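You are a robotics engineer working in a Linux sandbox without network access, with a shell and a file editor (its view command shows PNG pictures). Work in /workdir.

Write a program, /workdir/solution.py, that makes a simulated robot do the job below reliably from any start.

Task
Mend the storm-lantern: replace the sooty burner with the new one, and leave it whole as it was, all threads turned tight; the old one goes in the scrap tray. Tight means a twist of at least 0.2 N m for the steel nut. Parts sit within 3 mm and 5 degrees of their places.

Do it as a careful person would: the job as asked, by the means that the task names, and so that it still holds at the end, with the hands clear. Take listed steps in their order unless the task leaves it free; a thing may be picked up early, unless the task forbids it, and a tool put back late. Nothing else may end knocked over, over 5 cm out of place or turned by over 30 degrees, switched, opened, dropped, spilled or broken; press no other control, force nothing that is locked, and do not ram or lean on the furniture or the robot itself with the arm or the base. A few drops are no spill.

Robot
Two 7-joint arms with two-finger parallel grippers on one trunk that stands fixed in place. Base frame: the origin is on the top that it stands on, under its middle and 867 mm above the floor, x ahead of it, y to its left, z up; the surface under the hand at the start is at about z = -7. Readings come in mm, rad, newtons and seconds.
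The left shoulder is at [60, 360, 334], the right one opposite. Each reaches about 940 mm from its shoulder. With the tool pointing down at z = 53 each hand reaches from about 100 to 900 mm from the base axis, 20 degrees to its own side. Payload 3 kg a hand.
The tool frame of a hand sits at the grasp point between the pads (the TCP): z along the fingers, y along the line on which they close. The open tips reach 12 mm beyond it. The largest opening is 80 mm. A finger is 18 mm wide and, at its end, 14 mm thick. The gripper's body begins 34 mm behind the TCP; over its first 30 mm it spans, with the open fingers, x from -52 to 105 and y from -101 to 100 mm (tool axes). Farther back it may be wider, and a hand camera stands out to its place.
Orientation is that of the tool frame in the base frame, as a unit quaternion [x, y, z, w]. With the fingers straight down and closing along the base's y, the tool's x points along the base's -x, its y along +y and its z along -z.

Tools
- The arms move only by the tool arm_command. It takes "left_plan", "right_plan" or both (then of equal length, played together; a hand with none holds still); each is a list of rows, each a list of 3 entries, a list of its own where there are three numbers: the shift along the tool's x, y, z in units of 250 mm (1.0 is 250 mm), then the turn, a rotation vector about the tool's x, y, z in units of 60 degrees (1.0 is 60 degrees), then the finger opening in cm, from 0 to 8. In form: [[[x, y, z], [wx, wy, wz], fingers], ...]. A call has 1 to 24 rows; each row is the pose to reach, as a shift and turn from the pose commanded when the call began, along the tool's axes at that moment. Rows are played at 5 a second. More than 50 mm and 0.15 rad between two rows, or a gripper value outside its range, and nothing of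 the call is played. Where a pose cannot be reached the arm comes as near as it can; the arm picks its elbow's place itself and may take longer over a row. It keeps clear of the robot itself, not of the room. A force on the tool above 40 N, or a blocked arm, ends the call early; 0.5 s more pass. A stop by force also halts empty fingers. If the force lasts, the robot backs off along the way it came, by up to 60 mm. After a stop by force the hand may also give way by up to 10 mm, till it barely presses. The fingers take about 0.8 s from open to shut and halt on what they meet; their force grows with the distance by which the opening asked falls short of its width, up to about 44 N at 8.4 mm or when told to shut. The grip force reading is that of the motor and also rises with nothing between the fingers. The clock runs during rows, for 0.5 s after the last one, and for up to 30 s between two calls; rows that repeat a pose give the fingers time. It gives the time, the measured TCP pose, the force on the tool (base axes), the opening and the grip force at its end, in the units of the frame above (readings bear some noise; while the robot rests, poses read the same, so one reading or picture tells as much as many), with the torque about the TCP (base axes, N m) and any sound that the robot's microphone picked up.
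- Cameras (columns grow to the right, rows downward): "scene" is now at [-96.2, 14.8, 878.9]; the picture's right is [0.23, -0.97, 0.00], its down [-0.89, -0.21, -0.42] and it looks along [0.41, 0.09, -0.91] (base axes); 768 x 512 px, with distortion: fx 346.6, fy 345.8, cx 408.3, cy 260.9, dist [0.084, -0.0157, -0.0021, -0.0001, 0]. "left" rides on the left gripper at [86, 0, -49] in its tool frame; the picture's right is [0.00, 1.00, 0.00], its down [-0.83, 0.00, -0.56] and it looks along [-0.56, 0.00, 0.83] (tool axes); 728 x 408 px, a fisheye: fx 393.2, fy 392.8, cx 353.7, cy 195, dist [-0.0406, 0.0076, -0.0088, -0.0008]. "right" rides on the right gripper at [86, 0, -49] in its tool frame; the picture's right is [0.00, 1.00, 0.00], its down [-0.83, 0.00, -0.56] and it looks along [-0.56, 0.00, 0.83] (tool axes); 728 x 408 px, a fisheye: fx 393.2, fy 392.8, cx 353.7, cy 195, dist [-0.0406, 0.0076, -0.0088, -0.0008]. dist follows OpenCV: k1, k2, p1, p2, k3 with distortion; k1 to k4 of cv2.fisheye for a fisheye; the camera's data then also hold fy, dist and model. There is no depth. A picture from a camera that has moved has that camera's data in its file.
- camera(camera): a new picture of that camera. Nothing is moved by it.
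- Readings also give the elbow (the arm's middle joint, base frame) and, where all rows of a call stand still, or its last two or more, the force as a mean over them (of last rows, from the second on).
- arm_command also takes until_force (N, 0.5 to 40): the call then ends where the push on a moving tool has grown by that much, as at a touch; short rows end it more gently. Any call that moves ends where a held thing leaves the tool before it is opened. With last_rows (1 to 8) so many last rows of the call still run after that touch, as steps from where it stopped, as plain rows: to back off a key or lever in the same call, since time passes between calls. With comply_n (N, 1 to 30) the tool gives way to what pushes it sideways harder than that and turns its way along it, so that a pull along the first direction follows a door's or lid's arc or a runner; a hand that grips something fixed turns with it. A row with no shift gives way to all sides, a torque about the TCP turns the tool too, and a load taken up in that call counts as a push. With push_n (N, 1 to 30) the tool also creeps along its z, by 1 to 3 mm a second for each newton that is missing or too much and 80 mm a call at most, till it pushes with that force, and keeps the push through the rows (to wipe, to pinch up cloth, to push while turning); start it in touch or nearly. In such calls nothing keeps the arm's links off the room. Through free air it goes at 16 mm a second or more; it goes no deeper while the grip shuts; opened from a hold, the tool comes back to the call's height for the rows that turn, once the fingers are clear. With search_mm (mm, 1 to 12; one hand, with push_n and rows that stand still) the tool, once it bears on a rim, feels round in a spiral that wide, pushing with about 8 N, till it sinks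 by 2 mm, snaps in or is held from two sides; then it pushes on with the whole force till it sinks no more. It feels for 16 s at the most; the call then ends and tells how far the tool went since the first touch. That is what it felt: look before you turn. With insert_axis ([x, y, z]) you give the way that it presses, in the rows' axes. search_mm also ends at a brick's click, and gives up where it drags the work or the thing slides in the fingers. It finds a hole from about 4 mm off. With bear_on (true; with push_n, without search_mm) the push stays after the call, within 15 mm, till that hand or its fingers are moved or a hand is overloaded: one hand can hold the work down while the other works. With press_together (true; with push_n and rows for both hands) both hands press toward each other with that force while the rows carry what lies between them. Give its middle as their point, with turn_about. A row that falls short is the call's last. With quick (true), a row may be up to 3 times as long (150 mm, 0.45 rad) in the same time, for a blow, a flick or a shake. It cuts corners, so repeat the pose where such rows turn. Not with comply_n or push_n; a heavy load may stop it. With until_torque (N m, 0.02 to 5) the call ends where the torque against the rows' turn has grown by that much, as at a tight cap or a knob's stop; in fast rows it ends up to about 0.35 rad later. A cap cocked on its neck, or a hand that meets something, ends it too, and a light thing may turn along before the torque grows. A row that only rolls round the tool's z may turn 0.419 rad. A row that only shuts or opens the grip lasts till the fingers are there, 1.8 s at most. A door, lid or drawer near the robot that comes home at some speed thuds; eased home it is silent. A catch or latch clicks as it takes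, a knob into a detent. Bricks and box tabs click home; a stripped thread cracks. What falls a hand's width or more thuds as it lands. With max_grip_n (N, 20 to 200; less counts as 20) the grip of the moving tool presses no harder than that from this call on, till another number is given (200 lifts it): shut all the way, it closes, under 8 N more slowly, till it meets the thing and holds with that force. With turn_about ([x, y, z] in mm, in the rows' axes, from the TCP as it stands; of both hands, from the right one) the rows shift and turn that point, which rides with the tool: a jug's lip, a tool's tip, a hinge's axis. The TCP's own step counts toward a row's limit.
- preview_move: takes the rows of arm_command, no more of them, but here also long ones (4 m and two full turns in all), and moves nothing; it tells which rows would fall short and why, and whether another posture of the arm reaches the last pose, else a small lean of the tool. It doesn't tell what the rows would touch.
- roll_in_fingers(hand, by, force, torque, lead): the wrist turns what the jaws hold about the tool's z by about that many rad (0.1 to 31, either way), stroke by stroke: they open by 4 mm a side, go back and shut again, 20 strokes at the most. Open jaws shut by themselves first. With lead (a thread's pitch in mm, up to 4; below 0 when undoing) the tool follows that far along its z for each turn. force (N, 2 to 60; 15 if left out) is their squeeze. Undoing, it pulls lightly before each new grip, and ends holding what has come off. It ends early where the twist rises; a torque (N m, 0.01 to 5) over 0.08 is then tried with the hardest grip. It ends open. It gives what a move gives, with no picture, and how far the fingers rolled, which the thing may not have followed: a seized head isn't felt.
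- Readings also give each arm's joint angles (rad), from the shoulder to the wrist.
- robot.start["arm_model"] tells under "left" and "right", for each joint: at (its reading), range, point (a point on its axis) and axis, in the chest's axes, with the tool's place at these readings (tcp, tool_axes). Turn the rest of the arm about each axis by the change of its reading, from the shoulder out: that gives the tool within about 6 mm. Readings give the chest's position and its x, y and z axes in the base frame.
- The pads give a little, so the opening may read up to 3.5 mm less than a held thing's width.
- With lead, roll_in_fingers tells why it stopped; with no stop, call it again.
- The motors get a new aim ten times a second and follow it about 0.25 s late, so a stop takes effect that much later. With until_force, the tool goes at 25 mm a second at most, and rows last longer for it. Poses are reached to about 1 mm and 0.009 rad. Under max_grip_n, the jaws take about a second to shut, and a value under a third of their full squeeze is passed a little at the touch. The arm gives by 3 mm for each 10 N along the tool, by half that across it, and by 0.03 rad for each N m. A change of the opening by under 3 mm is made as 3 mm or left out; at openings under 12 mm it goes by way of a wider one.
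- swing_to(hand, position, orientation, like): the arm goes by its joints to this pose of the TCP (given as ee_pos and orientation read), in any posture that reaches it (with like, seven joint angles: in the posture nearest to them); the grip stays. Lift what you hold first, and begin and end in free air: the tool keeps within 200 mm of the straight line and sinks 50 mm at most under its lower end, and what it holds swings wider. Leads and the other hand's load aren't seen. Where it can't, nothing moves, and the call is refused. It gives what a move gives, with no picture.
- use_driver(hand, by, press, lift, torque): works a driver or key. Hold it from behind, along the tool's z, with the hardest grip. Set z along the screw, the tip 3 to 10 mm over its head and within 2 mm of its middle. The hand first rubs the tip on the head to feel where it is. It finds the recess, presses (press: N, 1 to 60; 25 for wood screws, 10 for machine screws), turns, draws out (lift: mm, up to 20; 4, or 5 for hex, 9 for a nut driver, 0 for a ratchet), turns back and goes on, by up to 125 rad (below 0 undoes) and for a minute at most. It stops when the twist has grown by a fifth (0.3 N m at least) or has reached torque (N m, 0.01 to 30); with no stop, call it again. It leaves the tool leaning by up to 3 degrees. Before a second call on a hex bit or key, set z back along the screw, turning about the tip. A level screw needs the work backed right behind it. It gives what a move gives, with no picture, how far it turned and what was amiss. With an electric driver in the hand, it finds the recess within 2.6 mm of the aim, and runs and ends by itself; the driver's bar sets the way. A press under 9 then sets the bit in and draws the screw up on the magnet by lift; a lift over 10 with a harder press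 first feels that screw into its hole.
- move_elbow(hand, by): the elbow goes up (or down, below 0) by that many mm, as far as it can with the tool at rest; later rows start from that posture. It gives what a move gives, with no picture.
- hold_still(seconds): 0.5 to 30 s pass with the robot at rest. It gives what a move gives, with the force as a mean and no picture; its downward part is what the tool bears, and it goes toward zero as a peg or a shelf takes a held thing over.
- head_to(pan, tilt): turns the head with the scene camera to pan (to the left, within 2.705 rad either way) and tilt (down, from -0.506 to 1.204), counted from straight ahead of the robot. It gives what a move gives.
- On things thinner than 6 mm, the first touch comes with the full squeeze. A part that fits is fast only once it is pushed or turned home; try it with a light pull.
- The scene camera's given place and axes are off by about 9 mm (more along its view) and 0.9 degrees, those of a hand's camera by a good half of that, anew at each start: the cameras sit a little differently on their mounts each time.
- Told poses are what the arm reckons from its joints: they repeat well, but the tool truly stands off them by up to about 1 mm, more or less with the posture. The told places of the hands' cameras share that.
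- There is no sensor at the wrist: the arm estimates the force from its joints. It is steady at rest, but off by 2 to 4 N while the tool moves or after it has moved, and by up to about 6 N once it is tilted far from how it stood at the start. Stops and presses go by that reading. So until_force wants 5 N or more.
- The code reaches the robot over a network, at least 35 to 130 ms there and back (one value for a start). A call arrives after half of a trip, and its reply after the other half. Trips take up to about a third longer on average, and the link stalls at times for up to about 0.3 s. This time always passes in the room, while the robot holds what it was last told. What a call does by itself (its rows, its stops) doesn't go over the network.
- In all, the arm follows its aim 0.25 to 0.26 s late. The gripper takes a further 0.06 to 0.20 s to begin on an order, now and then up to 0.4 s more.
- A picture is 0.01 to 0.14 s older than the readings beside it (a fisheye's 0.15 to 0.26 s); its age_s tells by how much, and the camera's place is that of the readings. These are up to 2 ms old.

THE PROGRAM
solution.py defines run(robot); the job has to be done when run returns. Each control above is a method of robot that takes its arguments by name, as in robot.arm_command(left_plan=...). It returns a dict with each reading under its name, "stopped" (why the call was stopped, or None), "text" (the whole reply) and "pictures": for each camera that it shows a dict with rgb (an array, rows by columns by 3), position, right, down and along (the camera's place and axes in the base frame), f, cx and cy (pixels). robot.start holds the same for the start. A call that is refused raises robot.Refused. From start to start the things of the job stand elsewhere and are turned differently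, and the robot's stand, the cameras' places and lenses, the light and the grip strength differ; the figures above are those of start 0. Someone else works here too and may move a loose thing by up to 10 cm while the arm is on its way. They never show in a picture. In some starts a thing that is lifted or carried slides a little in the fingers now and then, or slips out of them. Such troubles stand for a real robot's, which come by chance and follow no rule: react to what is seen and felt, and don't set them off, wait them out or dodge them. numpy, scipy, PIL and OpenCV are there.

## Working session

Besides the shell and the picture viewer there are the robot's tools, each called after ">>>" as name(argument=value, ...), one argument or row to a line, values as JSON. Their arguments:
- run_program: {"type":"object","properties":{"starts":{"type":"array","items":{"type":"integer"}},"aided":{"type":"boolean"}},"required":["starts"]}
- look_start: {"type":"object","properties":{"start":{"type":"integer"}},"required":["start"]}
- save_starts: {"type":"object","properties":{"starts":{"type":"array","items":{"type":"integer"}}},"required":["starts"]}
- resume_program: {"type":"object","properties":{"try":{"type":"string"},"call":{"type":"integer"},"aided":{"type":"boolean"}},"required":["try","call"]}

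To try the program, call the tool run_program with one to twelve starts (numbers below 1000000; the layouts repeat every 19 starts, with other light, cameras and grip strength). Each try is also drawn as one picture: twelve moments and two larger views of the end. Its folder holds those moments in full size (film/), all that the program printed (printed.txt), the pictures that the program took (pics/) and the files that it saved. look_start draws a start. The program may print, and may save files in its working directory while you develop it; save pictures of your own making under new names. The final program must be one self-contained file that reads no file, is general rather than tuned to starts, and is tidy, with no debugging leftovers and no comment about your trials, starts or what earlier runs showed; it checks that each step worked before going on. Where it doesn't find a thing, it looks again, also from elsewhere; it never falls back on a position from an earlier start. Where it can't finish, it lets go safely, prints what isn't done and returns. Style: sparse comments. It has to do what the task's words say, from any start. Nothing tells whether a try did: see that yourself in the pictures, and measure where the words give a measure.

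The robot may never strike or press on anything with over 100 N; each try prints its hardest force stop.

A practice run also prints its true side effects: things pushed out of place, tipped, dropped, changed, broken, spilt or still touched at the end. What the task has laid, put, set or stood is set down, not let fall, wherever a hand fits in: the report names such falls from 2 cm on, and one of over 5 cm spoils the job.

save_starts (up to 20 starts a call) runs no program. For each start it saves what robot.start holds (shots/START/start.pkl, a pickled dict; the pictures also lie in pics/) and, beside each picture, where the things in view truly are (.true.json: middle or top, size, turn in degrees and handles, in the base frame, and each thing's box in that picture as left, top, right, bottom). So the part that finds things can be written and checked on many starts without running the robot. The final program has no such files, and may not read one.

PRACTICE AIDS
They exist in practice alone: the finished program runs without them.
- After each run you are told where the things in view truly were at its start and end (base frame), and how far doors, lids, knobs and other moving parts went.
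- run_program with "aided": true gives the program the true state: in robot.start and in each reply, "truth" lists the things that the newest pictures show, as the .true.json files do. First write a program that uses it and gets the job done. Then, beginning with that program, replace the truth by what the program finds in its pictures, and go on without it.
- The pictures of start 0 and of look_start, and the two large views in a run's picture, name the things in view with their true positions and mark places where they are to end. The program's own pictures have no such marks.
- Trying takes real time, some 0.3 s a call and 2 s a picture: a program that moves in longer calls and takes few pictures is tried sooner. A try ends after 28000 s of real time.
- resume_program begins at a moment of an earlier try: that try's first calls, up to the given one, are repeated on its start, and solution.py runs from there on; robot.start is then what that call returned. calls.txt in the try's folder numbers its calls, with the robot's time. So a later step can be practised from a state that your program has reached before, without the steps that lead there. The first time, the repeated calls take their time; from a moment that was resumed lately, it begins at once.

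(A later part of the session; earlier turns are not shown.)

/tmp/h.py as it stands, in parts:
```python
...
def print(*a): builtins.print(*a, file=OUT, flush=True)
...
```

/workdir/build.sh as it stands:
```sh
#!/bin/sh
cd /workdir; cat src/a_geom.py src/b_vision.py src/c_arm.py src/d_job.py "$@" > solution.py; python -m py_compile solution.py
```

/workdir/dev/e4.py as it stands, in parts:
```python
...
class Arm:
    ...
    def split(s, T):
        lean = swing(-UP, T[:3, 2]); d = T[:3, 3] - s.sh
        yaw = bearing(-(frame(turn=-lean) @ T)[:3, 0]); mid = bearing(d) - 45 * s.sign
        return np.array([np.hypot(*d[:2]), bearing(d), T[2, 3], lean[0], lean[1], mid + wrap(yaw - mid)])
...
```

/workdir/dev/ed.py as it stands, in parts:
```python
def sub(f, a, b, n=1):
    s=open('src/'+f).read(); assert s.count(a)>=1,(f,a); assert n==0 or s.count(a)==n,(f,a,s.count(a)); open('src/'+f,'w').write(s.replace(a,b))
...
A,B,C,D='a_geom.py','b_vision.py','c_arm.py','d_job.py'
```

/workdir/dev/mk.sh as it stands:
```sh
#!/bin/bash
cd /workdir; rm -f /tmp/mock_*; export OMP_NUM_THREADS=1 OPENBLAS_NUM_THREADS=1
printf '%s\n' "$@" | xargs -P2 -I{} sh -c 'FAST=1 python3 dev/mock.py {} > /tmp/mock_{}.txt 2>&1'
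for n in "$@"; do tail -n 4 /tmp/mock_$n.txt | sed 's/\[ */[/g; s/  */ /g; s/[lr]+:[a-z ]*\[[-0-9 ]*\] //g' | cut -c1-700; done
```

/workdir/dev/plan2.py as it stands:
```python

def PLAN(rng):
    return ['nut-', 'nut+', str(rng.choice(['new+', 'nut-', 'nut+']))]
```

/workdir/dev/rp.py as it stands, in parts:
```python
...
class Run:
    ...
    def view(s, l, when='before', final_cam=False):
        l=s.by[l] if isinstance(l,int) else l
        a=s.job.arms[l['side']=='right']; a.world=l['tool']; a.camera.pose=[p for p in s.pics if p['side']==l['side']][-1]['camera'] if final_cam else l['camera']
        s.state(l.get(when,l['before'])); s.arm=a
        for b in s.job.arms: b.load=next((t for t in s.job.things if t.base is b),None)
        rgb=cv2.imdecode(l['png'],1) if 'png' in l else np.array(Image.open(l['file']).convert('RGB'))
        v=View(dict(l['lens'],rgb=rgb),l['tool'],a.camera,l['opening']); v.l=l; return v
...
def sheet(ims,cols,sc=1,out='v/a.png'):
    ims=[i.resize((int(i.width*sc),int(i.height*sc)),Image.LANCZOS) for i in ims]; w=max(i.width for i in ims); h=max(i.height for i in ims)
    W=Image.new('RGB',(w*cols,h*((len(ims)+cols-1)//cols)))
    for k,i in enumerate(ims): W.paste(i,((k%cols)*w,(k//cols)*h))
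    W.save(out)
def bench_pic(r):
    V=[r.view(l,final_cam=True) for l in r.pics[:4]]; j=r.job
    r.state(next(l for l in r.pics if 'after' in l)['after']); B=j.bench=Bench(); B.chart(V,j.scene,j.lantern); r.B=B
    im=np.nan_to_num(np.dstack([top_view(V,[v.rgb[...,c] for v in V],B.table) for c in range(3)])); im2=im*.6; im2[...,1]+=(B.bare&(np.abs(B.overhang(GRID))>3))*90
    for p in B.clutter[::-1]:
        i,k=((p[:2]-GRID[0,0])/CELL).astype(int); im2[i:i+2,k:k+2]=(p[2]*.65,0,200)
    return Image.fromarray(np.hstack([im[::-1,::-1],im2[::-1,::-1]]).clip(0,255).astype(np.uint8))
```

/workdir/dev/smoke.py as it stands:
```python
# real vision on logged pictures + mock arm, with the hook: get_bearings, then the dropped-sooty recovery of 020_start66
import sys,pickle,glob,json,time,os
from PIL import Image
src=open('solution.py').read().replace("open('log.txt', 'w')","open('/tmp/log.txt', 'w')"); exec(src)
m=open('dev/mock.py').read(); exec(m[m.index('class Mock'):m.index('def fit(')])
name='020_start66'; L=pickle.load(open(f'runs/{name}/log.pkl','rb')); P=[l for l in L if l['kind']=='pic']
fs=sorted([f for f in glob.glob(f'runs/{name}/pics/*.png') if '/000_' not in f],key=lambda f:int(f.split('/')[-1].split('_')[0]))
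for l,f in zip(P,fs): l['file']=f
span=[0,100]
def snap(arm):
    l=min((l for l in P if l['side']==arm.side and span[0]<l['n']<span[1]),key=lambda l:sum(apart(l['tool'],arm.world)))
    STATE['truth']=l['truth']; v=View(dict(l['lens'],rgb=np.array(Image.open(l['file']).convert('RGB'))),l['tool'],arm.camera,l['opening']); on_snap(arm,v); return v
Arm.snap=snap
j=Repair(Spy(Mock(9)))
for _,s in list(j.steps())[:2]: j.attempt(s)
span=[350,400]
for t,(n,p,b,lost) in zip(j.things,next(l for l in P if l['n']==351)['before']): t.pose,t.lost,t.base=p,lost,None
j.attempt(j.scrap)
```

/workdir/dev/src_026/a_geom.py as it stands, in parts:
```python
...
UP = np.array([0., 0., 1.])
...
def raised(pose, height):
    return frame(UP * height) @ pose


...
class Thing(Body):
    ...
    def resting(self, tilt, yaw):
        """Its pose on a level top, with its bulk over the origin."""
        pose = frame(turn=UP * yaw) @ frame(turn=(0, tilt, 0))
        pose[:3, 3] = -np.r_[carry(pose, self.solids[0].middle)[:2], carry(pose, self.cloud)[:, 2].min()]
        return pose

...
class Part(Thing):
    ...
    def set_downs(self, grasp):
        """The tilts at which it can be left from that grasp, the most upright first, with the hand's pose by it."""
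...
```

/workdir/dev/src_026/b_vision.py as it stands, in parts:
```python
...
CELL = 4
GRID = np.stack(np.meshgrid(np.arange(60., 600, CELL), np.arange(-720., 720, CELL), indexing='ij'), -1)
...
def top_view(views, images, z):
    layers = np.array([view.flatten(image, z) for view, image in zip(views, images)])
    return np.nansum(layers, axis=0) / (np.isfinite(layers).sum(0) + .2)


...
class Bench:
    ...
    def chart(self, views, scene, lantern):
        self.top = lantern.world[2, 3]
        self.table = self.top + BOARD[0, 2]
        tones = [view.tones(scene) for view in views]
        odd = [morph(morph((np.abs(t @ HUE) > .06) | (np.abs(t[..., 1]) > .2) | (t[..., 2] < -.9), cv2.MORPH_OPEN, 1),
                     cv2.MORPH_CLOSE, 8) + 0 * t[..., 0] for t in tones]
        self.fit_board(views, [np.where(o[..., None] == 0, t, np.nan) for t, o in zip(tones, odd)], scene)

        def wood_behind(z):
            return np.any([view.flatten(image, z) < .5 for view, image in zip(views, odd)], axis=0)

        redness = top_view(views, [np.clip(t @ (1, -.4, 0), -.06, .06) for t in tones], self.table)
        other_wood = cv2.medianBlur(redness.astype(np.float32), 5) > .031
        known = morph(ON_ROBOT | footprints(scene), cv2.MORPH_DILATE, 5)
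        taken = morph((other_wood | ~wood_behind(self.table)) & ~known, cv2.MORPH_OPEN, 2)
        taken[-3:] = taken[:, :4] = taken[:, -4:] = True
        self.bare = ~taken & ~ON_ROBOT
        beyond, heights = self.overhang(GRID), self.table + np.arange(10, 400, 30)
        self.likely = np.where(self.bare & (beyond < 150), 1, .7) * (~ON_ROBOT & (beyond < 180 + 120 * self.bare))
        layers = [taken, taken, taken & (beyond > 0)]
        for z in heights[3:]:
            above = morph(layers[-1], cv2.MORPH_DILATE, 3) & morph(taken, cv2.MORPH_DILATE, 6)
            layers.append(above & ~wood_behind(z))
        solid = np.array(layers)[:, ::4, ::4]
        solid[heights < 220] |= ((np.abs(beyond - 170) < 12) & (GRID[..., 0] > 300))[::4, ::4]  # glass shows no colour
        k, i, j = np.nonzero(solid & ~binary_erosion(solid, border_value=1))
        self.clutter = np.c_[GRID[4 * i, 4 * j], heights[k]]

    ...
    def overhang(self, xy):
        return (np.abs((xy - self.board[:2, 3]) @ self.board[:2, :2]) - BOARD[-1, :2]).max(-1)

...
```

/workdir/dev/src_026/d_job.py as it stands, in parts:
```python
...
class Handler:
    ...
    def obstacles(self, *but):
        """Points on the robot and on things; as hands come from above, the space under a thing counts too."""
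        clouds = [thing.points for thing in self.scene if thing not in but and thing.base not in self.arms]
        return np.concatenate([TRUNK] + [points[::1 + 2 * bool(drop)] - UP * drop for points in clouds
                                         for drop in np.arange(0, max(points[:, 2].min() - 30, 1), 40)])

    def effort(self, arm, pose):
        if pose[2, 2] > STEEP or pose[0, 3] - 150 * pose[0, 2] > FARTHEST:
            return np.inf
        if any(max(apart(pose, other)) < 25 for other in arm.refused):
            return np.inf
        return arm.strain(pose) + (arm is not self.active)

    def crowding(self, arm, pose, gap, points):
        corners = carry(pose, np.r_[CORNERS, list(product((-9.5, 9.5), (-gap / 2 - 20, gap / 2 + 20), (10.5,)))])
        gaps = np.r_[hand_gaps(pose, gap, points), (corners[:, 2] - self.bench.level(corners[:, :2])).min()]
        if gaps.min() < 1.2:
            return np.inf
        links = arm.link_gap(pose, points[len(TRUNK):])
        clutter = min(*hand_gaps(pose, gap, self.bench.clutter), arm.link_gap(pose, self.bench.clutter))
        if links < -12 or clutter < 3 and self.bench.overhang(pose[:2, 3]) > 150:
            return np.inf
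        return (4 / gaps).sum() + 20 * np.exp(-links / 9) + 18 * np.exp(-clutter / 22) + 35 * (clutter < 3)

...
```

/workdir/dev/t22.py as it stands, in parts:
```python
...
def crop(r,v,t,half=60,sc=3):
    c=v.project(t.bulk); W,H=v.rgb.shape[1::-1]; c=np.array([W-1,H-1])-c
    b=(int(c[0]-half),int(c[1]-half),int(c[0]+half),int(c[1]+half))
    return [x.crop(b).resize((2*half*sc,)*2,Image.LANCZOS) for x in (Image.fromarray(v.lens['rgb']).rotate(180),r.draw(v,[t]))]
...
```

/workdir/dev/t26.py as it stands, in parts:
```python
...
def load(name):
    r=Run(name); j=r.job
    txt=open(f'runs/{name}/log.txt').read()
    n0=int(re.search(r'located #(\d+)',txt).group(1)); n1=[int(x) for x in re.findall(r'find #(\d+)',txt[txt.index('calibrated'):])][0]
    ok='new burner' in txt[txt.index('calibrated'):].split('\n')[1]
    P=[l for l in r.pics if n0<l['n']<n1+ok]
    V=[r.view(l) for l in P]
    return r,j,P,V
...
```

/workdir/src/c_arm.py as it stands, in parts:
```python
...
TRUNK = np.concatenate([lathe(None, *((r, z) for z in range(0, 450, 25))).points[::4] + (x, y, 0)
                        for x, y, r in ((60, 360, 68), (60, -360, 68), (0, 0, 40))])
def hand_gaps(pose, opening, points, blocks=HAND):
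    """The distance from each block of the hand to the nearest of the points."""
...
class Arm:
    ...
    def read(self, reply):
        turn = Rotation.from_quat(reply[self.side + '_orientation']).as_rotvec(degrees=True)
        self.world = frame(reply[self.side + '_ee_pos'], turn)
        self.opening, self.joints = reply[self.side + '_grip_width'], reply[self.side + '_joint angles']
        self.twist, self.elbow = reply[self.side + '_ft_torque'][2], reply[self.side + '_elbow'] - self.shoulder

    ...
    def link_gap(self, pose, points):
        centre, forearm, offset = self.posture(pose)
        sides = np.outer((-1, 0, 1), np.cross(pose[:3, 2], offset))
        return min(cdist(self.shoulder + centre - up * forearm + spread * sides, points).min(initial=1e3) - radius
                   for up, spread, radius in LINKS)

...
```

```bash
cd /workdir && cat > /tmp/a.py <<'E'
exec(open('dev/rp.py').read())
r=Run('026_start65'); j=r.job
V=[r.view(l,final_cam=True) for l in r.pics[:4]]; B=j.bench
im=np.nan_to_num(np.dstack([top_view(V,[v.rgb[...,c] for v in V],B.table) for c in range(3)])); im2=im*.6; im2[...,1]+=(B.bare&(np.abs(B.overhang(GRID))>3))*90
for p in B.clutter[np.argsort(B.clutter[:,2])]:
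    i,k=((p[:2]-GRID[0,0])/CELL).astype(int); im2[i:i+2,k:k+2]=(p[2]*.65,0,200)
a=Image.fromarray(np.hstack([im[::-1,::-1],im2[::-1,::-1]]).clip(0,255).astype(np.uint8))
a=a.resize((a.width*2,a.height*2))
sheet([a,Image.open('runs/026_start65/pics/000_scene.png')],1)
l=[l for l in r.pics if l['n']<357][-1]; r.view(l,'after'); part=j.sooty; arm=part.base; j.active=arm
floor=raised(j.tray.world,4)
for tilt,leaving in part.set_downs(inv(part.pose)):
    out=[]
    for yaw in range(0,360,10):
        h=floor@part.resting(tilt,yaw)@leaving
        e=j.effort(arm,h)
        if e<np.inf:
            out.append((yaw,round(e),round(min(j.crowding(arm,h,part.gap+4,j.obstacles()),999)),round(min(hand_gaps(h,52,B.clutter))),round(arm.link_gap(h,B.clutter)), round(arm.link_gap(h,j.obstacles()[len(TRUNK):]))))
    print(tilt,out)
E
python /tmp/a.py
```

```text
0 [(0, 1, 218, 2, -51, 72), (10, 1, 218, 2, -51, 72), (20, 1, 218, 2, -51, 72), (30, 1, 218, 3, -51, 72), (40, 1, 219, 2, -51, 72), (50, 1, 219, 0, -51, 72), (60, 1, 219, 0, -51, 72), (70, 1, 219, 0, -51, 72), (80, 1, 220, 0, -51, 72), (90, 1, 220, 0, -51, 72), (100, 1, 220, 0, -51, 72), (110, 1, 220, 0, -51, 72), (120, 1, 220, 0, -51, 72), (130, 2, 220, 3, -51, 72), (210, 2, 219, 3, -51, 72), (220, 1, 219, 2, -51, 72), (230, 1, 218, 0, -51, 72), (240, 1, 218, 0, -51, 72), (250, 1, 218, 0, -51, 72), (260, 1, 217, 0, -51, 72), (270, 1, 217, 0, -51, 72), (280, 1, 217, 0, -51, 72), (290, 1, 217, 0, -51, 72), (300, 1, 217, 0, -51, 72), (310, 1, 217, 2, -51, 72), (320, 1, 217, 2, -51, 72), (330, 1, 217, 2, -51, 72), (340, 1, 217, 2, -51, 72), (350, 1, 218, 2, -51, 72)]
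51 [(0, 5, 999, 60, 94, -26), (10, 5, 999, 59, 113, -20), (20, 5, 999, 58, 108, -2), (30, 5, 999, 59, 101, 16), (40, 5, 999, 61, 92, 25), (210, 5, 999, 0, -39, 146), (220, 5, 182, 0, -46, 145), (230, 5, 999, 0, -38, 143), (240, 5, 191, 0, -47, 144), (250, 5, 172, 0, -44, 135), (260, 5, 138, 0, -38, 121), (270, 5, 101, 0, -28, 104), (280, 5, 65, 0, -10, 86), (290, 5, 55, 0, 6, 66), (300, 5, 56, 0, 14, 44), (310, 5, 60, 0, 14, 23), (320, 5, 70, 0, 15, 4), (330, 5, 999, 13, 28, -10), (340, 5, 999, 49, 45, -13), (350, 5, 999, 61, 69, -17)]
```

View /workdir/v/a.png

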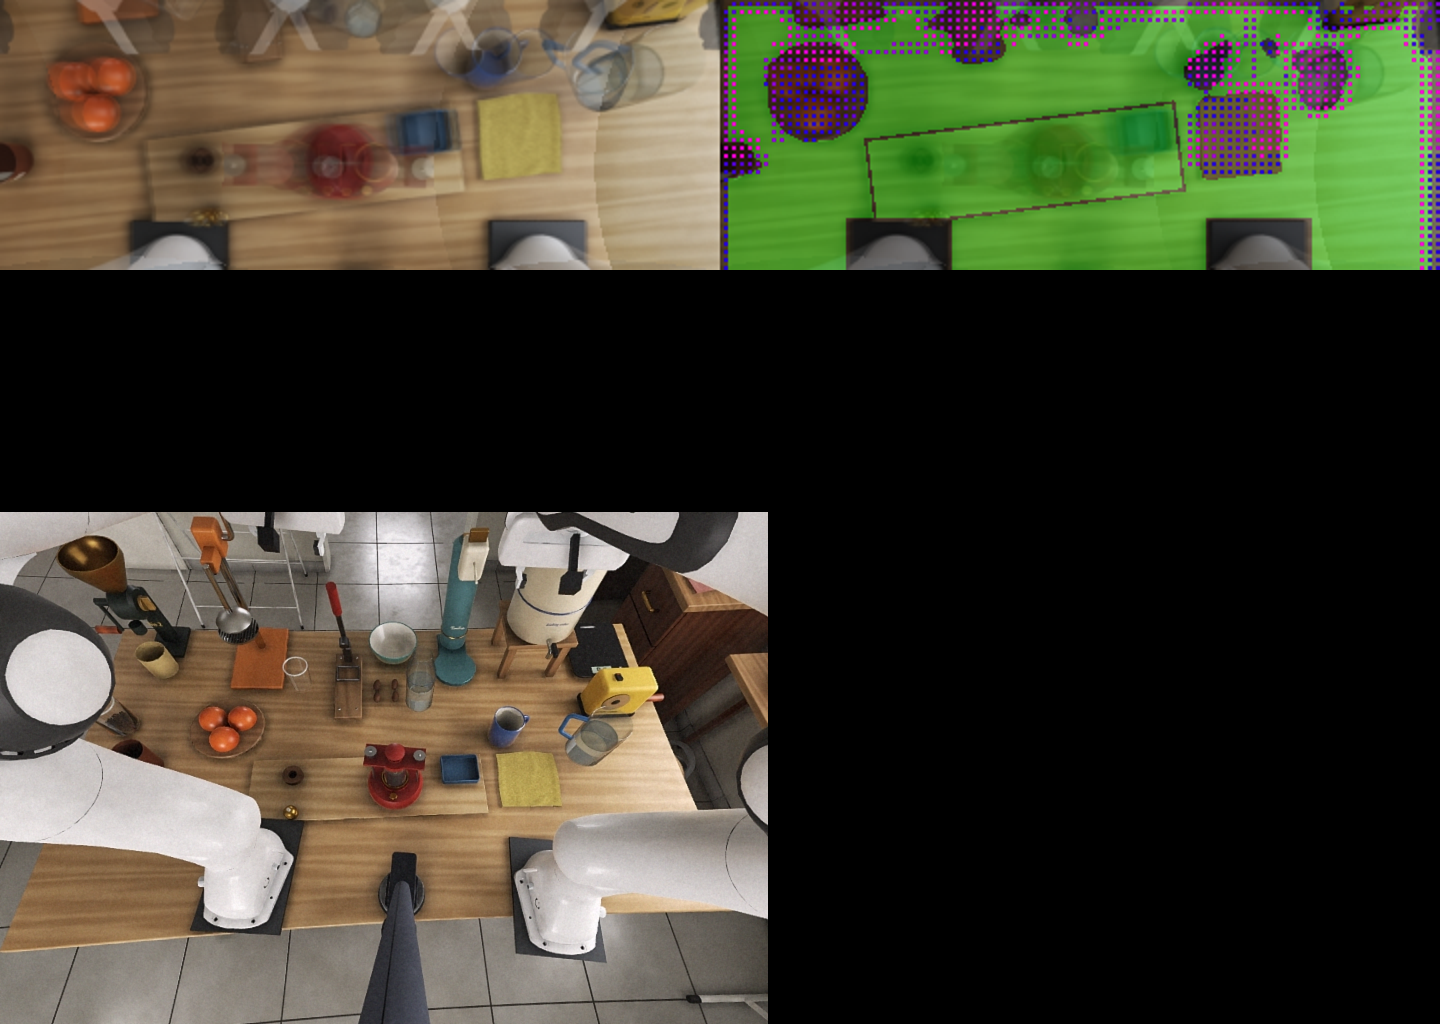

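```bash
cd /workdir && cat > /tmp/a.py <<'E'
import json,glob,numpy as np
rows=[]
for n in range(19):
    T={}
    for f in glob.glob(f'shots/{n}/pics/*.true.json'):
        d=json.load(open(f)); d=d if isinstance(d,list) else d.get('things',d)
        for x in d:
            if 'centre' in x: T[(x['name'],tuple(np.round(x['centre'],-1)))]=x
    b=[x for x in T.values() if x['name']=='lantern work board'][0]
    def R(y): y=np.radians(y); return np.array([[np.cos(y),-np.sin(y)],[np.sin(y),np.cos(y)]])
    for x in T.values():
        if any(k in x['name'] for k in ('lantern','burner','nut','chimney','scrap')): continue
        s=np.array(x['size']); g=np.array([(a,c) for a in np.linspace(-.5,.5,5) for c in np.linspace(-.5,.5,5)])*s[:2]
        p=g@R(x['yaw']).T+x['centre'][:2]
        over=(np.abs((p-b['centre'][:2])@R(b['yaw']))-np.array(b['size'][:2])/2).max(1).min()
        rows.append((round(over),round(x['centre'][2]+s[2]/2),x['name'],n))
rows.sort(); top=-99
for r in rows:
    if r[1]>top-15 and r[0]<260: print(r); top=max(top,r[1])
E
python /tmp/a.py
```

```text
Traceback (most recent call last):
  File "/tmp/a.py", line 9, in <module>
    b=[x for x in T.values() if x['name']=='lantern work board'][0]
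      ~~~~~~~~~~~~~~~~~~~~~~~~~~~~~~~~~~~~~~~~~~~~~~~~~~~~~~~~~~^^^
IndexError: list index out of range
```

```bash
cd /workdir && ls shots/0 shots/0/pics; python -c "
import json,glob
d=json.load(open(glob.glob('shots/8/**/*scene*.true.json',recursive=True)[0])); print(str(d)[:900])"
```

```text
shots/0:
pics
start.pkl

shots/0/pics:
000_left.json
000_left.png
000_left.true.json
000_right.json
000_right.png
000_right.true.json
000_scene.json
000_scene.png
000_scene.true.json
{'time_s': 0.0, 'things': [{'name': 'red lantern tank', 'centre': [276.0, 38.0, 99.0], 'size': [144.0, 144.0, 185.0], 'yaw': -91.0, 'tilt': 0, 'foot_top_z': [6.0, 191.0], 'box': [379, 243, 430, 299]}, {'name': 'new burner', 'centre': [171.0, 290.0, 29.0], 'size': [34.0, 34.0, 46.0], 'yaw': 152.0, 'tilt': 0, 'foot_top_z': [6.0, 52.0], 'box': [302, 296, 317, 311]}, {'name': 'glass chimney', 'centre': [276.0, 38.0, 110.0], 'size': [56.0, 55.0, 110.0], 'yaw': -91.0, 'tilt': 0, 'foot_top_z': [55.0, 165.0], 'box': [393, 259, 415, 277]}, {'name': 'red lantern hood', 'centre': [276.0, 38.0, 179.0], 'size': [138.0, 66.0, 43.0], 'yaw': -91.0, 'tilt': 0, 'foot_top_z': [157.0, 200.0], 'box': [374, 237, 433, 264]}, {'name': 'steel nut', 'centre': [276.0, 93.0, 179.0], 'size': [27.0, 27.0, 15.0], 'yaw': -91.0, 'tilt': 0, 'foot_top_z': [171.0, 186.0], 'box': [375, 240, 387, 252]}, {'name': 'steel nut',
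```

```bash
cd /workdir && sed -i "s/    b=\[x for x in T.values() if x\['name'\]=='lantern work board'\]\[0\]/    b=[x for x in T.values() if 'work board' in x['name']]\n    if not b: print('no board',n); continue\n    b=b[0]/" /tmp/a.py && python /tmp/a.py | head -60
```

```text
no board 0
no board 1
no board 2
no board 3
no board 4
no board 5
no board 6
no board 7
no board 8
no board 9
no board 10
no board 11
no board 12
no board 13
no board 14
no board 15
no board 16
no board 17
no board 18
```

```bash
cd /workdir && cat > /tmp/a.py <<'E'
import json,glob,pickle,numpy as np
rows=[]; done=set()
for f in sorted(glob.glob('runs/0*/log.pkl'),reverse=True):
    n=int(f.split('start')[1].split('/')[0].split('_')[0])%19
    if n in done: continue
    try: L=pickle.load(open(f,'rb'))
    except Exception: continue
    T={}
    for l in L[:400]:
        for x in (l.get('truth') or []):
            if 'centre' in x: T[(x['name'],tuple(np.round(x['centre'],-1)))]=x
    b=[x for x in T.values() if 'work board' in x['name']]
    if not b: continue
    b=b[0]; done.add(n)
    def R(y): y=np.radians(y); return np.array([[np.cos(y),-np.sin(y)],[np.sin(y),np.cos(y)]])
    for x in T.values():
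        if any(k in x['name'] for k in ('lantern','burner','steel nut','chimney','scrap')): continue
        s=np.array(x['size']); g=np.array([(a,c) for a in np.linspace(-.5,.5,5) for c in np.linspace(-.5,.5,5)])*s[:2]
        p=g@R(x['yaw']).T+x['centre'][:2]
        over=(np.abs((p-b['centre'][:2])@R(b['yaw']))-np.array(b['size'][:2])/2).max(1).min()
        rows.append((round(over),round(x['centre'][2]+s[2]/2),x['name'],n))
rows.sort(); top=-99; print(len(done))
for r in rows:
    if r[1]>top-15 and r[0]<260: print(r); top=max(top,r[1])
E
python /tmp/a.py | head -60
```

```text
Traceback (most recent call last):
  File "/tmp/a.py", line 18, in <module>
    s=np.array(x['size']); g=np.array([(a,c) for a in np.linspace(-.5,.5,5) for c in np.linspace(-.5,.5,5)])*s[:2]
               ~^^^^^^^^
KeyError: 'size'
```

```bash
cd /workdir && sed -i "s/if 'centre' in x: T/if 'centre' in x and 'size' in x: T/" /tmp/a.py && python /tmp/a.py | head -60; python - <<'E'
import pickle
L=pickle.load(open('/workdir/runs/026_start65/log.pkl','rb'))
print([x for l in L[40:41] for x in (l.get('truth') or l['rep']['truth'])][-8:])
E
```

```text
19
(6, 6, 'round serving board', 6)
(7, 3, 'round serving board', 5)
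(9, 3, 'round serving board', 8)
(10, 8, 'round serving board', 1)
(14, 10, 'round serving board', 11)
(15, 11, 'round serving board', 3)
(18, 6, 'round serving board', 10)
(18, 12, 'round serving board', 14)
(24, 11, 'round serving board', 17)
(31, 48, 'orange half', 11)
(34, 44, 'orange half', 10)
(36, 86, 'mug', 18)
(37, 86, 'mug', 6)
(38, 83, 'mug', 5)
(38, 83, 'mug', 8)
(41, 91, 'mug', 17)
(42, 82, 'mug', 15)
(43, 82, 'mug', 13)
(43, 86, 'mug', 9)
(47, 90, 'mug', 3)
(48, 89, 'mug', 4)
(49, 92, 'mug', 14)
(60, 85, 'mug', 7)
(60, 86, 'mug', 12)
(60, 90, 'mug', 11)
(70, 86, 'mug', 10)
(74, 83, 'mug', 16)
(76, 88, 'mug', 1)
(80, 91, 'mug', 2)
(98, 90, 'mug', 0)
(146, 148, 'water jug', 0)
(147, 144, 'water jug', 18)
(148, 191, 'soda bottle', 5)
(148, 191, 'soda bottle', 8)
(149, 194, 'soda bottle', 6)
(151, 191, 'soda bottle', 8)
(155, 191, 'soda bottle', 16)
(164, 199, 'soda bottle', 17)
(165, 198, 'soda bottle', 3)
(168, 198, 'soda bottle', 11)
(173, 194, 'soda bottle', 10)
(175, 194, 'soda bottle', 12)
(178, 194, 'soda bottle', 18)
(179, 200, 'soda bottle', 14)
(180, 190, 'soda bottle', 13)
(181, 194, 'soda bottle', 10)
(184, 194, 'soda bottle', 9)
(192, 196, 'soda bottle', 1)
(192, 197, 'soda bottle', 4)
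(195, 190, 'soda bottle', 15)
(195, 286, 'filter crock', 16)
(198, 286, 'filter crock', 5)
(222, 293, 'filter crock', 3)
(224, 285, 'filter crock', 13)
(226, 285, 'filter crock', 15)
(229, 289, 'filter crock', 18)
(238, 396, 'filter top', 16)
(243, 396, 'filter top', 8)
(244, 396, 'filter top', 5)
[{'name': 'lantern work board', 'centre': [267.0, 108.0, -5.0], 'size': [620.0, 176.0, 9.0], 'yaw': -83.0, 'tilt': 0, 'foot_top_z': [-9.0, 0.0]}, {'name': 'scrap tray', 'centre': [331.0, -131.0, 11.0], 'size': [100.0, 80.0, 22.0], 'yaw': -83.0, 'tilt': 0, 'foot_top_z': [0.0, 22.0]}, {'name': 'soda bottle', 'centre': [557.0, -8.0, 91.0], 'size': [80.0, 76.0, 200.0], 'yaw': -83.0, 'tilt': 0, 'foot_top_z': [-9.0, 191.0]}, {'name': 'burner stand', 'centre': [278.0, 310.0, 7.0], 'size': [52.0, 52.0, 14.0], 'yaw': -83.0, 'tilt': 0, 'foot_top_z': [0.0, 14.0]}, {'name': 'pecan', 'centre': [563.0, 63.0, 1.0], 'size': [38.0, 21.0, 21.0], 'yaw': -3.0, 'tilt': 0, 'foot_top_z': [-9.0, 12.0]}, {'name': 'pecan', 'centre': [557.0, 118.0, 1.0], 'size': [38.0, 21.0, 21.0], 'yaw': -3.0, 'tilt': 0, 'foot_top_z': [-9.0, 12.0]}, {'name': 'mug', 'centre': [464.0, -268.0, 37.0], 'size': [118.0, 78.0, 92.0], 'yaw': -63.0, 'tilt': 0, 'foot_top_z': [-9.0, 83.0]}, {'name': 'nut cracker lever', 'centre': [645.0, 214.0, 197.0], 'handles': [[629.0, 212.0, 265.0]], 'moves': 'turns', 'axis': [0.12, -0.99, 0.0], 'pivot': [686.0, 219.0, 53.0], 'now': -75.0, 'shut_open': [-75.0, 4.0]}]
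```

```bash
cd /workdir && cat dev/mock.py; grep -l 'bench_%' dev/*.py; cat dev/ed.py; cat dev/sm.sh
```

```text
import pickle, sys, json, glob, time
exec(''.join(open('src/'+f).read() for f in ('a_geom.py','b_vision.py','c_arm.py','d_job.py')))
np.set_printoptions(precision=0, suppress=True, linewidth=200)
class Mock:
    class Refused(Exception): pass
    def __init__(s, n):
        s.start=pickle.load(open(f'shots/{n}/start.pkl','rb')); s.rep=dict(s.start); s.t=0; s.calls=0; s.pics=0
        s.T={}
        for f in glob.glob(f'shots/{n}/pics/*.true.json'):
            d=json.load(open(f)); d=d if isinstance(d,list) else d.get('things',d)
            for t in d: s.T[t['name']]=t
    def arm_command(s, left_plan=None, right_plan=None, until_force=None, **k):
        side='left' if left_plan else 'right'; rows=left_plan or right_plan; s.calls+=1; s.t+=.6+.2*len(rows)
        P=frame(s.rep[side+'_ee_pos'],Rotation.from_quat(s.rep[side+'_orientation']).as_rotvec(degrees=True)); Q=P
        for r in rows:
            N=P@frame(np.array(r[0])*250,np.array(r[1])*60); d,a=apart(Q,N); rv=rotvec(inv(Q)@N)
            assert d<=50 and (a<8.59 or a<24 and norm(rv[:2])<.05),(d,a,rv); Q=N
        if until_force==7 and abs(P[2,3]-Q[2,3]-40)<.1: Q=raised(Q,16)
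        s.rep[side+'_ee_pos']=Q[:3,3]; s.rep[side+'_orientation']=Rotation.from_matrix(Q[:3,:3]).as_quat()
        g=round(rows[-1][2]*10); s.rep[side+'_grip_width']=g+14 if g in (12,51,41,19) else g
        s.rep['stopped']='as much as was asked' if until_force==7 else None; s.rep['text']=''
        s.rep[side+'_ft_torque']=[0,0,.4*(g==12 and rows[-1][1][2]>.05)]
        return s.rep
    def preview_move(s, **k): assert len(list(k.values())[0])<=24; return dict(text='')
    def camera(s, camera): s.pics+=1; return s.start
    def hold_still(s, **k): return s.rep
    def swing_to(s, hand, position, orientation, like): s.rep[hand+'_ee_pos']=position; s.rep[hand+'_orientation']=orientation; s.rep[hand+'_joint angles']=like; return s.rep
    def move_elbow(s, **k): return s.rep
def fit(*a,**k): pass
def match(*a,**k): return 1
def seat_camera(*a): pass
def find(views, thing, *a, **k):
    if thing.name=='burner stand':
        b=a[1]; on=(b.overhang(b.clutter[:,:2])<-5)&(b.clutter[:,2]<75)
        if not on.any(): return 0
        thing.pose=frame((*np.median(b.clutter[on],0)[:2],b.top)); b.clutter=b.clutter[norm(b.clutter[:,:2]-thing.pose[:2,3],axis=1)>50]; b.done=True; return 1
    if thing.pose is None:
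        if thing.name=='scrap tray': t=M.T['scrap']; thing.pose=frame(np.array(t.get('top',t.get('centre')))-UP*4,UP*t['yaw'])
        else:
            t,h=(M.T['red lantern tank'],92.7) if thing.name=='lantern' else (M.T['new burner'],23)
            thing.pose=frame(t['centre'],UP*t['yaw'])@frame(turn=(0,t['tilt'],0))@frame(-UP*h)
    return 1
def track(*a,**k): return 1
def chart(s, views, scene, lantern):
    import os
    if hasattr(s,'done'): return
    if os.path.exists(f'dev/bench_{n}.pkl'):
        b=pickle.load(open(f'dev/bench_{n}.pkl','rb')); vars(s).update(b if isinstance(b,dict) else vars(b)); return
    s.top=lantern.world[2,3]; s.table=s.top-9; s.board=frame(lantern.world[:3,3]); s.bare=~ON_ROBOT&(GRID[...,0]<500)
Bench.chart=chart
og,ol=Arm.grip,Arm.let_go
def tell(a,w,p):
    pitch=np.degrees(np.arcsin(a.aim[2,0])); m='%s%s:%s%s p%.0f'%(a.side[0],w,p.name[:4],a.aim[:2,3],pitch)+(' t%.0f'%p.tilt if p.tilt>3 else '')
    if out and out[-1][0]==m: out[-1][1]+=1
    else: out.append([m,1])
Arm.grip=lambda a,p,*x:(tell(a,'+',p),og(a,p,*x))[1]; Arm.let_go=lambda a,h:(tell(a,'-',a.load),ol(a,h))[1]
import os
if os.environ.get('FAST'):
    THREAD_=THREAD
    def fast_unscrew(j,nut):
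        if nut.base is j.lantern: nut.turns=0; nut.wind(0)
        return ou(j,nut)
    ou,ord_=Repair.unscrew,Repair.run_down; Repair.unscrew=fast_unscrew
    def fast_run(j,nut):
        if nut.base is j.lantern: nut.turns=5.5; nut.wind(0)
        return ord_(j,nut)
    Repair.run_down=fast_run
if os.environ.get('DBG'):
    ogr=Handler.grasps
    def gr(j,part,pose,*a):
        f=ogr(j,part,pose,*a)
        if part.name.startswith(os.environ['DBG']): print('  grasps',pose[:3,3],' '.join('%s%d/%d:%.0f'%(k[0].side[0],k[1],k[2],v[0]) for k,v in sorted(f.items(),key=lambda kv:kv[1][0])[:40]))
        return f
    Handler.grasps=gr; TRIES=4
if os.environ.get('SPOT'):
    obp=Handler.best_place; CNT=[0]
    def bp(j,part,arm,grasp,takers):
        if part.name.startswith(os.environ['SPOT']):
            points,best=j.obstacles(part),{}
            for tilt in j.set_down_tilts(part,grasp)[:1]:
                for cost,pose in j.spare_places(part,tilt):
                    e=j.choose([(0,arm,pose@grasp)],part.gap,points)[0]
                    if e==np.inf: continue
                    c=[cost,e,j.retake_cost(part,pose,dict.fromkeys(j.arms,0) if tilt else takers)]
                    k=tuple(pose[:2,3].round(-1))
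                    if sum(c)<best.get(k,[1e9])[0]: best[k]=[sum(c),*c,tilt]
            for k,v in sorted(best.items(),key=lambda kv:kv[1][0])[:8]: print(np.array(k),np.array(v))
            print(); CNT[0]+=1
            if CNT[0]>int(os.environ.get('N',0)): raise SystemExit
        return obp(j,part,arm,grasp,takers)
    Handler.best_place=bp
for n in map(int,sys.argv[1:] if __name__=='__main__' else ()):
    M=Mock(n); out=[]; t0=time.time()
    try: run(M)
    finally: print(n,'cpu %.0f robot %.0f calls %d pics %d'%(time.time()-t0,M.t,M.calls,M.pics),' '.join(m.replace(' p0','').replace(' p-0','').replace('.','')+('x%d'%c if c>1 else '') for m,c in out))
def sub(f, a, b, n=1):
    s=open('src/'+f).read(); assert s.count(a)>=1,(f,a); assert n==0 or s.count(a)==n,(f,a,s.count(a)); open('src/'+f,'w').write(s.replace(a,b))
def block(f, start, end, new):
    s=open('src/'+f).read(); i=s.index(start); j=s.index(end,i+1) if end else len(s); open('src/'+f,'w').write(s[:i]+new+s[j:])
A,B,C,D='a_geom.py','b_vision.py','c_arm.py','d_job.py'
#!/bin/bash
cd /workdir
for d in runs/$1_start*; do r=${d#runs/}; echo "== $r"; ./pl.sh $r ${2:-170} | grep -E 'Trying|Stopped|leant|blocked|preview|review #|thud|Traceback|Error|REFUSED|sound|out of its' | uniq | head -${3:-14}; done
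```

```bash
cd /workdir && cat > /tmp/e.py <<'E'
exec(open('dev/ed.py').read())
sub(B,"""            layers.append(above & ~wood_behind(z))
""","""            layers.append(above & ~wood_behind(z) & (z < 115 + (beyond / 13) ** 2))  # only low things adjoin the board
""")
sub(B,"np.abs(beyond - 170) < 12","np.abs(beyond - 162) < 12")
sub(D,"18 * np.exp(-clutter / 22)","18 * np.exp(-max(clutter, -8) / 22)")
E
python /tmp/e.py; cat > dev/rebench.py <<'E'
exec(open('dev/rp.py').read())
done={}
for f in sorted(glob.glob('runs/0*/log.pkl'),reverse=True):
    name=f.split('/')[1]; n=int(name.split('start')[1].split('_')[0])%19
    if n in done: continue
    try:
        r=Run(name); im=bench_pic(r)
    except Exception as e: print(name,repr(e)[:80]); continue
    import json
    T={t['name']:t for g in glob.glob(f'shots/{n}/pics/*.true.json') for t in json.load(open(g))['things']}
    dz=T['red lantern tank']['centre'][2]-92.7-r.B.top; b=r.B
    b.top+=dz; b.table+=dz; b.board=raised(b.board,dz); b.clutter=b.clutter+UP*dz
    done[n]=im.crop((360,0,720,135)); pickle.dump(vars(b),open(f'dev/bench_{n}.pkl','wb'))
sheet([done[k] for k in sorted(done)],4); print(sorted(done))
E
python dev/rebench.py 2>&1 | tail
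```

```text
[0, 1, 2, 3, 4, 5, 6, 7, 8, 9, 10, 11, 12, 13, 14, 15, 16, 17, 18]
```

View /workdir/v/a.png

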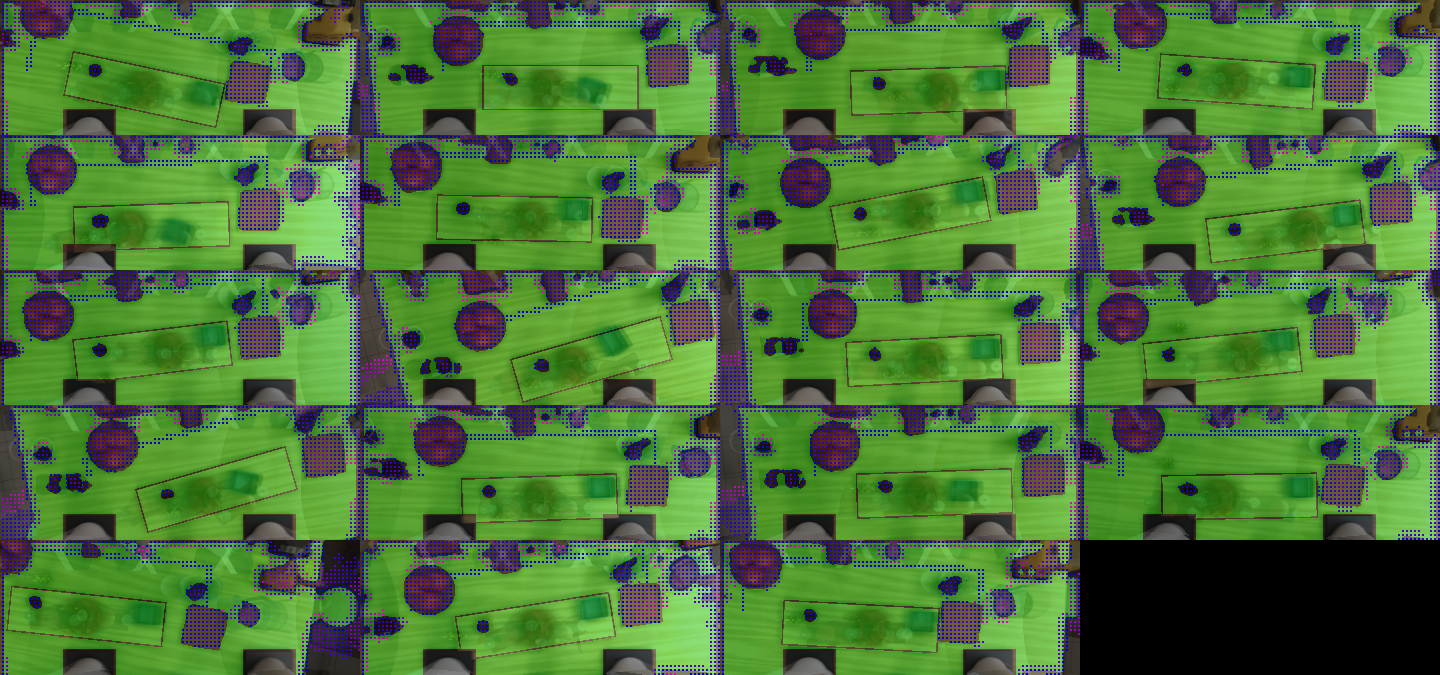

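```bash
cd /workdir && dev/mk.sh 0 1 2 3 4 5 6 7 8 9 10 11 12 13 14 15 16 17 18 > /tmp/mk.txt 2>&1; cut -c1-420 /tmp/mk.txt
```

```text
0 cpu 48 robot 500 calls 257 pics 87 p-10 r-:new [400 340] p-10 r-:nut[180 -20] r-:nut[320 -100] p-10 r-:hood[340 -20] p-10 r-:chim[260 260] r-:soot[226 -105] r-:new [242 142] r-:chim[242 142] p-10 r-:hood[242 142] p-10 r-:nut[231 88] r+:nut[231 88]x2 r-:nut[253 196] r+:nut[253 196]x3 r+:nut[231 88]
1 cpu 46 robot 496 calls 248 pics 84 l-:nut[360 -240] l-:nut[360 -300] l-:hood[280 -320] l-:chim[380 -40] l-:soot[240 -207] r-:new [248 -30] r-:chim[248 -30] l-:hood[248 -30] l-:nut[237 -84] l+:nut[237 -84]x2 l-:nut[259 24] l+:nut[259 24]x3 l+:nut[237 -84]
2 cpu 40 robot 467 calls 242 pics 84 l-:nut[280 0] l-:nut[340 60] l-:hood[360 140] l-:chim[360 -60] l-:soot[276 -361] l-:new [234 -166] l-:chim[234 -166] l-:hood[234 -166] l-:nut[199 -208] l+:nut[199 -208]x2 l-:nut[269 -124] l+:nut[269 -124]x3 l+:nut[199 -208]
3 cpu 46 robot 533 calls 270 pics 87 p-20 r-:new [340 360] p-20 r-:nut[320 -60] r-:nut[380 -60] r-:hood[220 -40] r-:chim[260 220] l-:soot[289 -154] r-:new [273 106] r-:chim[273 106] r-:hood[273 106] r-:nut[259 53] r+:nut[259 53]x2 r-:nut[287 159] r+:nut[287 159]x3 r+:nut[259 53]
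4 cpu 44 robot 511 calls 256 pics 87 p50 l-:new [380 -20] p50 r-:nut[300 20] r-:nut[360 -120] r-:hood[280 -80] r-:chim[360 340] r-:soot[214 3] r-:new [224 190] r-:chim[224 190] p10 r-:hood[224 190] p10 r-:nut[234 136] r+:nut[234 136]x2 r-:nut[214 244] r+:nut[214 244]x3 r+:nut[234 136]
5 cpu 47 robot 525 calls 265 pics 87 p30 r-:new [320 200] p30 r-:nut[300 380] r-:nut[260 260] l-:hood[400 260] l-:chim[400 -80] l-:soot[296 -145] l-:new [258 32] p-10 l-:chim[258 32] p-10 l-:hood[258 32] r-:nut[236 -18] r+:nut[236 -18]x2 p10 r-:nut[280 82] p10 r+:nut[280 82]x3 r+:nut[236 -18]
6 cpu 41 robot 562 calls 280 pics 87 p20 r-:new [240 200] p20 r-:nut[280 240] r-:nut[360 160] l-:hood[220 60] l-:chim[280 -220] l-:soot[363 -280] r-:new [292 -80] l-:chim[292 -80] l-:hood[292 -80] r-:nut[291 -135] r+:nut[291 -135]x2 r-:nut[293 -25] r+:nut[293 -25]x3 r+:nut[291 -135]
7 cpu 42 robot 455 calls 241 pics 84 l-:nut[300 100] l-:nut[320 40] l-:hood[240 -20] l-:chim[340 -120] l-:soot[275 -343] l-:new [225 -183] l-:chim[225 -183] l-:hood[225 -183] l-:nut[245 -234] l+:nut[245 -234]x2 l-:nut[205 -132] l+:nut[205 -132]x3 l+:nut[245 -234]
8 cpu 49 robot 582 calls 285 pics 90 p50 l-:new [260 200] p50 p20 r-:new [280 220] p20 r-:nut[300 380] r-:nut[360 340] l-:hood[380 260] l-:chim[400 60] r-:soot[331 -131] r-:new [276 38] r-:chim[276 38] l-:hood[276 38] r-:nut[275 -17] r+:nut[275 -17]x2 p-10 r-:nut[277 93] p-10 r+:nut[277 93]x3 r+:nut[275 -17]
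9 cpu 46 robot 472 calls 244 pics 84 l-:nut[220 60] l-:nut[280 60] p10 l-:hood[300 -400] p10 l-:chim[320 -20] l-:soot[311 -290] l-:new [219 -134] p-10 l-:chim[219 -134] p-10 p10 l-:hood[219 -134] p10 l-:nut[242 -184] l+:nut[242 -184]x2 p10 l-:nut[196 -84] p10 l+:nut[196 -84]x3 l+:nut[242 -184]
10 cpu 45 robot 492 calls 253 pics 87 p30 r-:new [200 40] p30 l-:nut[360 -340] l-:nut[360 120] l-:hood[360 20] l-:chim[280 -240] l-:soot[282 -346] l-:new [238 -118] l-:chim[238 -118] p-10 l-:hood[238 -118] p-10 l-:nut[245 -173] l+:nut[245 -173]x2 p-10 l-:nut[231 -63] p-10 l+:nut[231 -63]x3 l+:nut[245 -173]
11 cpu 41 robot 551 calls 267 pics 87 p-21 t121 l-:new [360 381] p49 t51 l-:nut[360 260] l-:nut[420 -100] p10 r-:hood[260 260] p10 r-:chim[380 160] r-:soot[309 -89] p51 t51 l-:new [260 55] l-:chim[260 55] p10 r-:hood[260 55] p10 p10 r-:nut[270 1] p10 r+:nut[270 1]x2 p10 r-:nut[250 109] p10 r+:nut[250 109]x3 r+:nut[270 1]
12 cpu 50 robot 528 calls 265 pics 87 p30 r-:new [240 140] p30 r-:nut[260 200] r-:nut[300 120] l-:hood[360 -360] l-:chim[360 -20] l-:soot[289 -254] r-:new [237 -95] l-:chim[237 -95] l-:hood[237 -95] p-10 r-:nut[268 -141] p-10 r+:nut[268 -141]x2 r-:nut[206 -49] r+:nut[206 -49]x3 r+:nut[268 -141]
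13 cpu 51 robot 537 calls 266 pics 87 p30 r-:new [340 180] p30 r-:nut[260 260] r-:nut[340 280] r-:hood[360 -180] r-:chim[360 -0] l-:soot[270 -246] l-:new [226 -2] l-:chim[226 -2] r-:hood[226 -2] r-:nut[228 -57] r+:nut[228 -57]x2 p-10 r-:nut[224 53] p-10 r+:nut[224 53]x3 r+:nut[228 -57]
14 cpu 44 robot 489 calls 250 pics 84 l-:nut[220 80] l-:nut[360 80] p-10 l-:hood[380 -300] p-10 l-:chim[200 20] l-:soot[256 -256] r-:new [243 -84] r-:chim[243 -84] p-10 l-:hood[243 -84] p-10 l-:nut[251 -138] l+:nut[251 -138]x2 l-:nut[235 -30] l+:nut[235 -30]x3 l+:nut[251 -138]
15 cpu 49 robot 524 calls 262 pics 87 p-21 t121 l-:new [201 -59] p49 t51 l-:nut[360 -80] r-:nut[340 360] r-:hood[380 40] r-:chim[360 280] r-:soot[277 -156] p51 t51 p51 t51 r-:new [230 151] r-:chim[230 151] p-10 r-:hood[230 151] p-10 p-10 r-:nut[216 98] p-10 r+:nut[216 98]x2 r-:nut[244 204] r+:nut[244 204]x3 r+:nut[216 98]
16 cpu 45 robot 560 calls 271 pics 87 l-:new [380 100] r-:nut[240 200] p30 l-:nut[220 100] p30 p-10 r-:hood[420 240] p-10 r-:chim[440 340] r-:soot[302 125] r-:new [293 372] p-10 r-:chim[293 372] p-10 p-10 r-:hood[293 372] p-10 r-:nut[287 317] r+:nut[287 317]x2 p-10 r-:nut[299 427] p-10 p30x3 r+:nut[287 317]
17 cpu 46 robot 541 calls 267 pics 87 p50 l-:new [340 320] p50 l-:nut[400 -180] l-:nut[260 -240] l-:hood[360 180] l-:chim[240 -120] l-:soot[323 -217] r-:new [250 7] l-:chim[250 7] l-:hood[250 7] r-:nut[271 -44] r+:nut[271 -44]x2 l-:nut[229 58] l+:nut[229 58]x3 l+:nut[271 -44]
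18 cpu 48 robot 515 calls 260 pics 87 p-10 r-:new [380 340] p-10 r-:nut[200 -60] r-:nut[320 300] p-10 r-:hood[380 -20] p-10 r-:chim[260 260] r-:soot[273 -91] r-:new [249 109] r-:chim[249 109] p-10 r-:hood[249 109] p-10 r-:nut[249 54] r+:nut[249 54]x2 p10 r-:nut[249 164] p10 r+:nut[249 164]x3 r+:nut[249 54]
```

```bash
cd /workdir && cat dev/hook.py dev/fault.py dev/plan2.py > /tmp/h.py && ./build.sh /tmp/h.py && cp -r src dev/src_027 && timeout 500 python dev/smoke.py 2>&1 | tail -3 | cut -c1-200
```

```text
  File "<string>", line 1707, in new
  File "<string>", line 1392, in attempt
Failure: it went wrong too often
```

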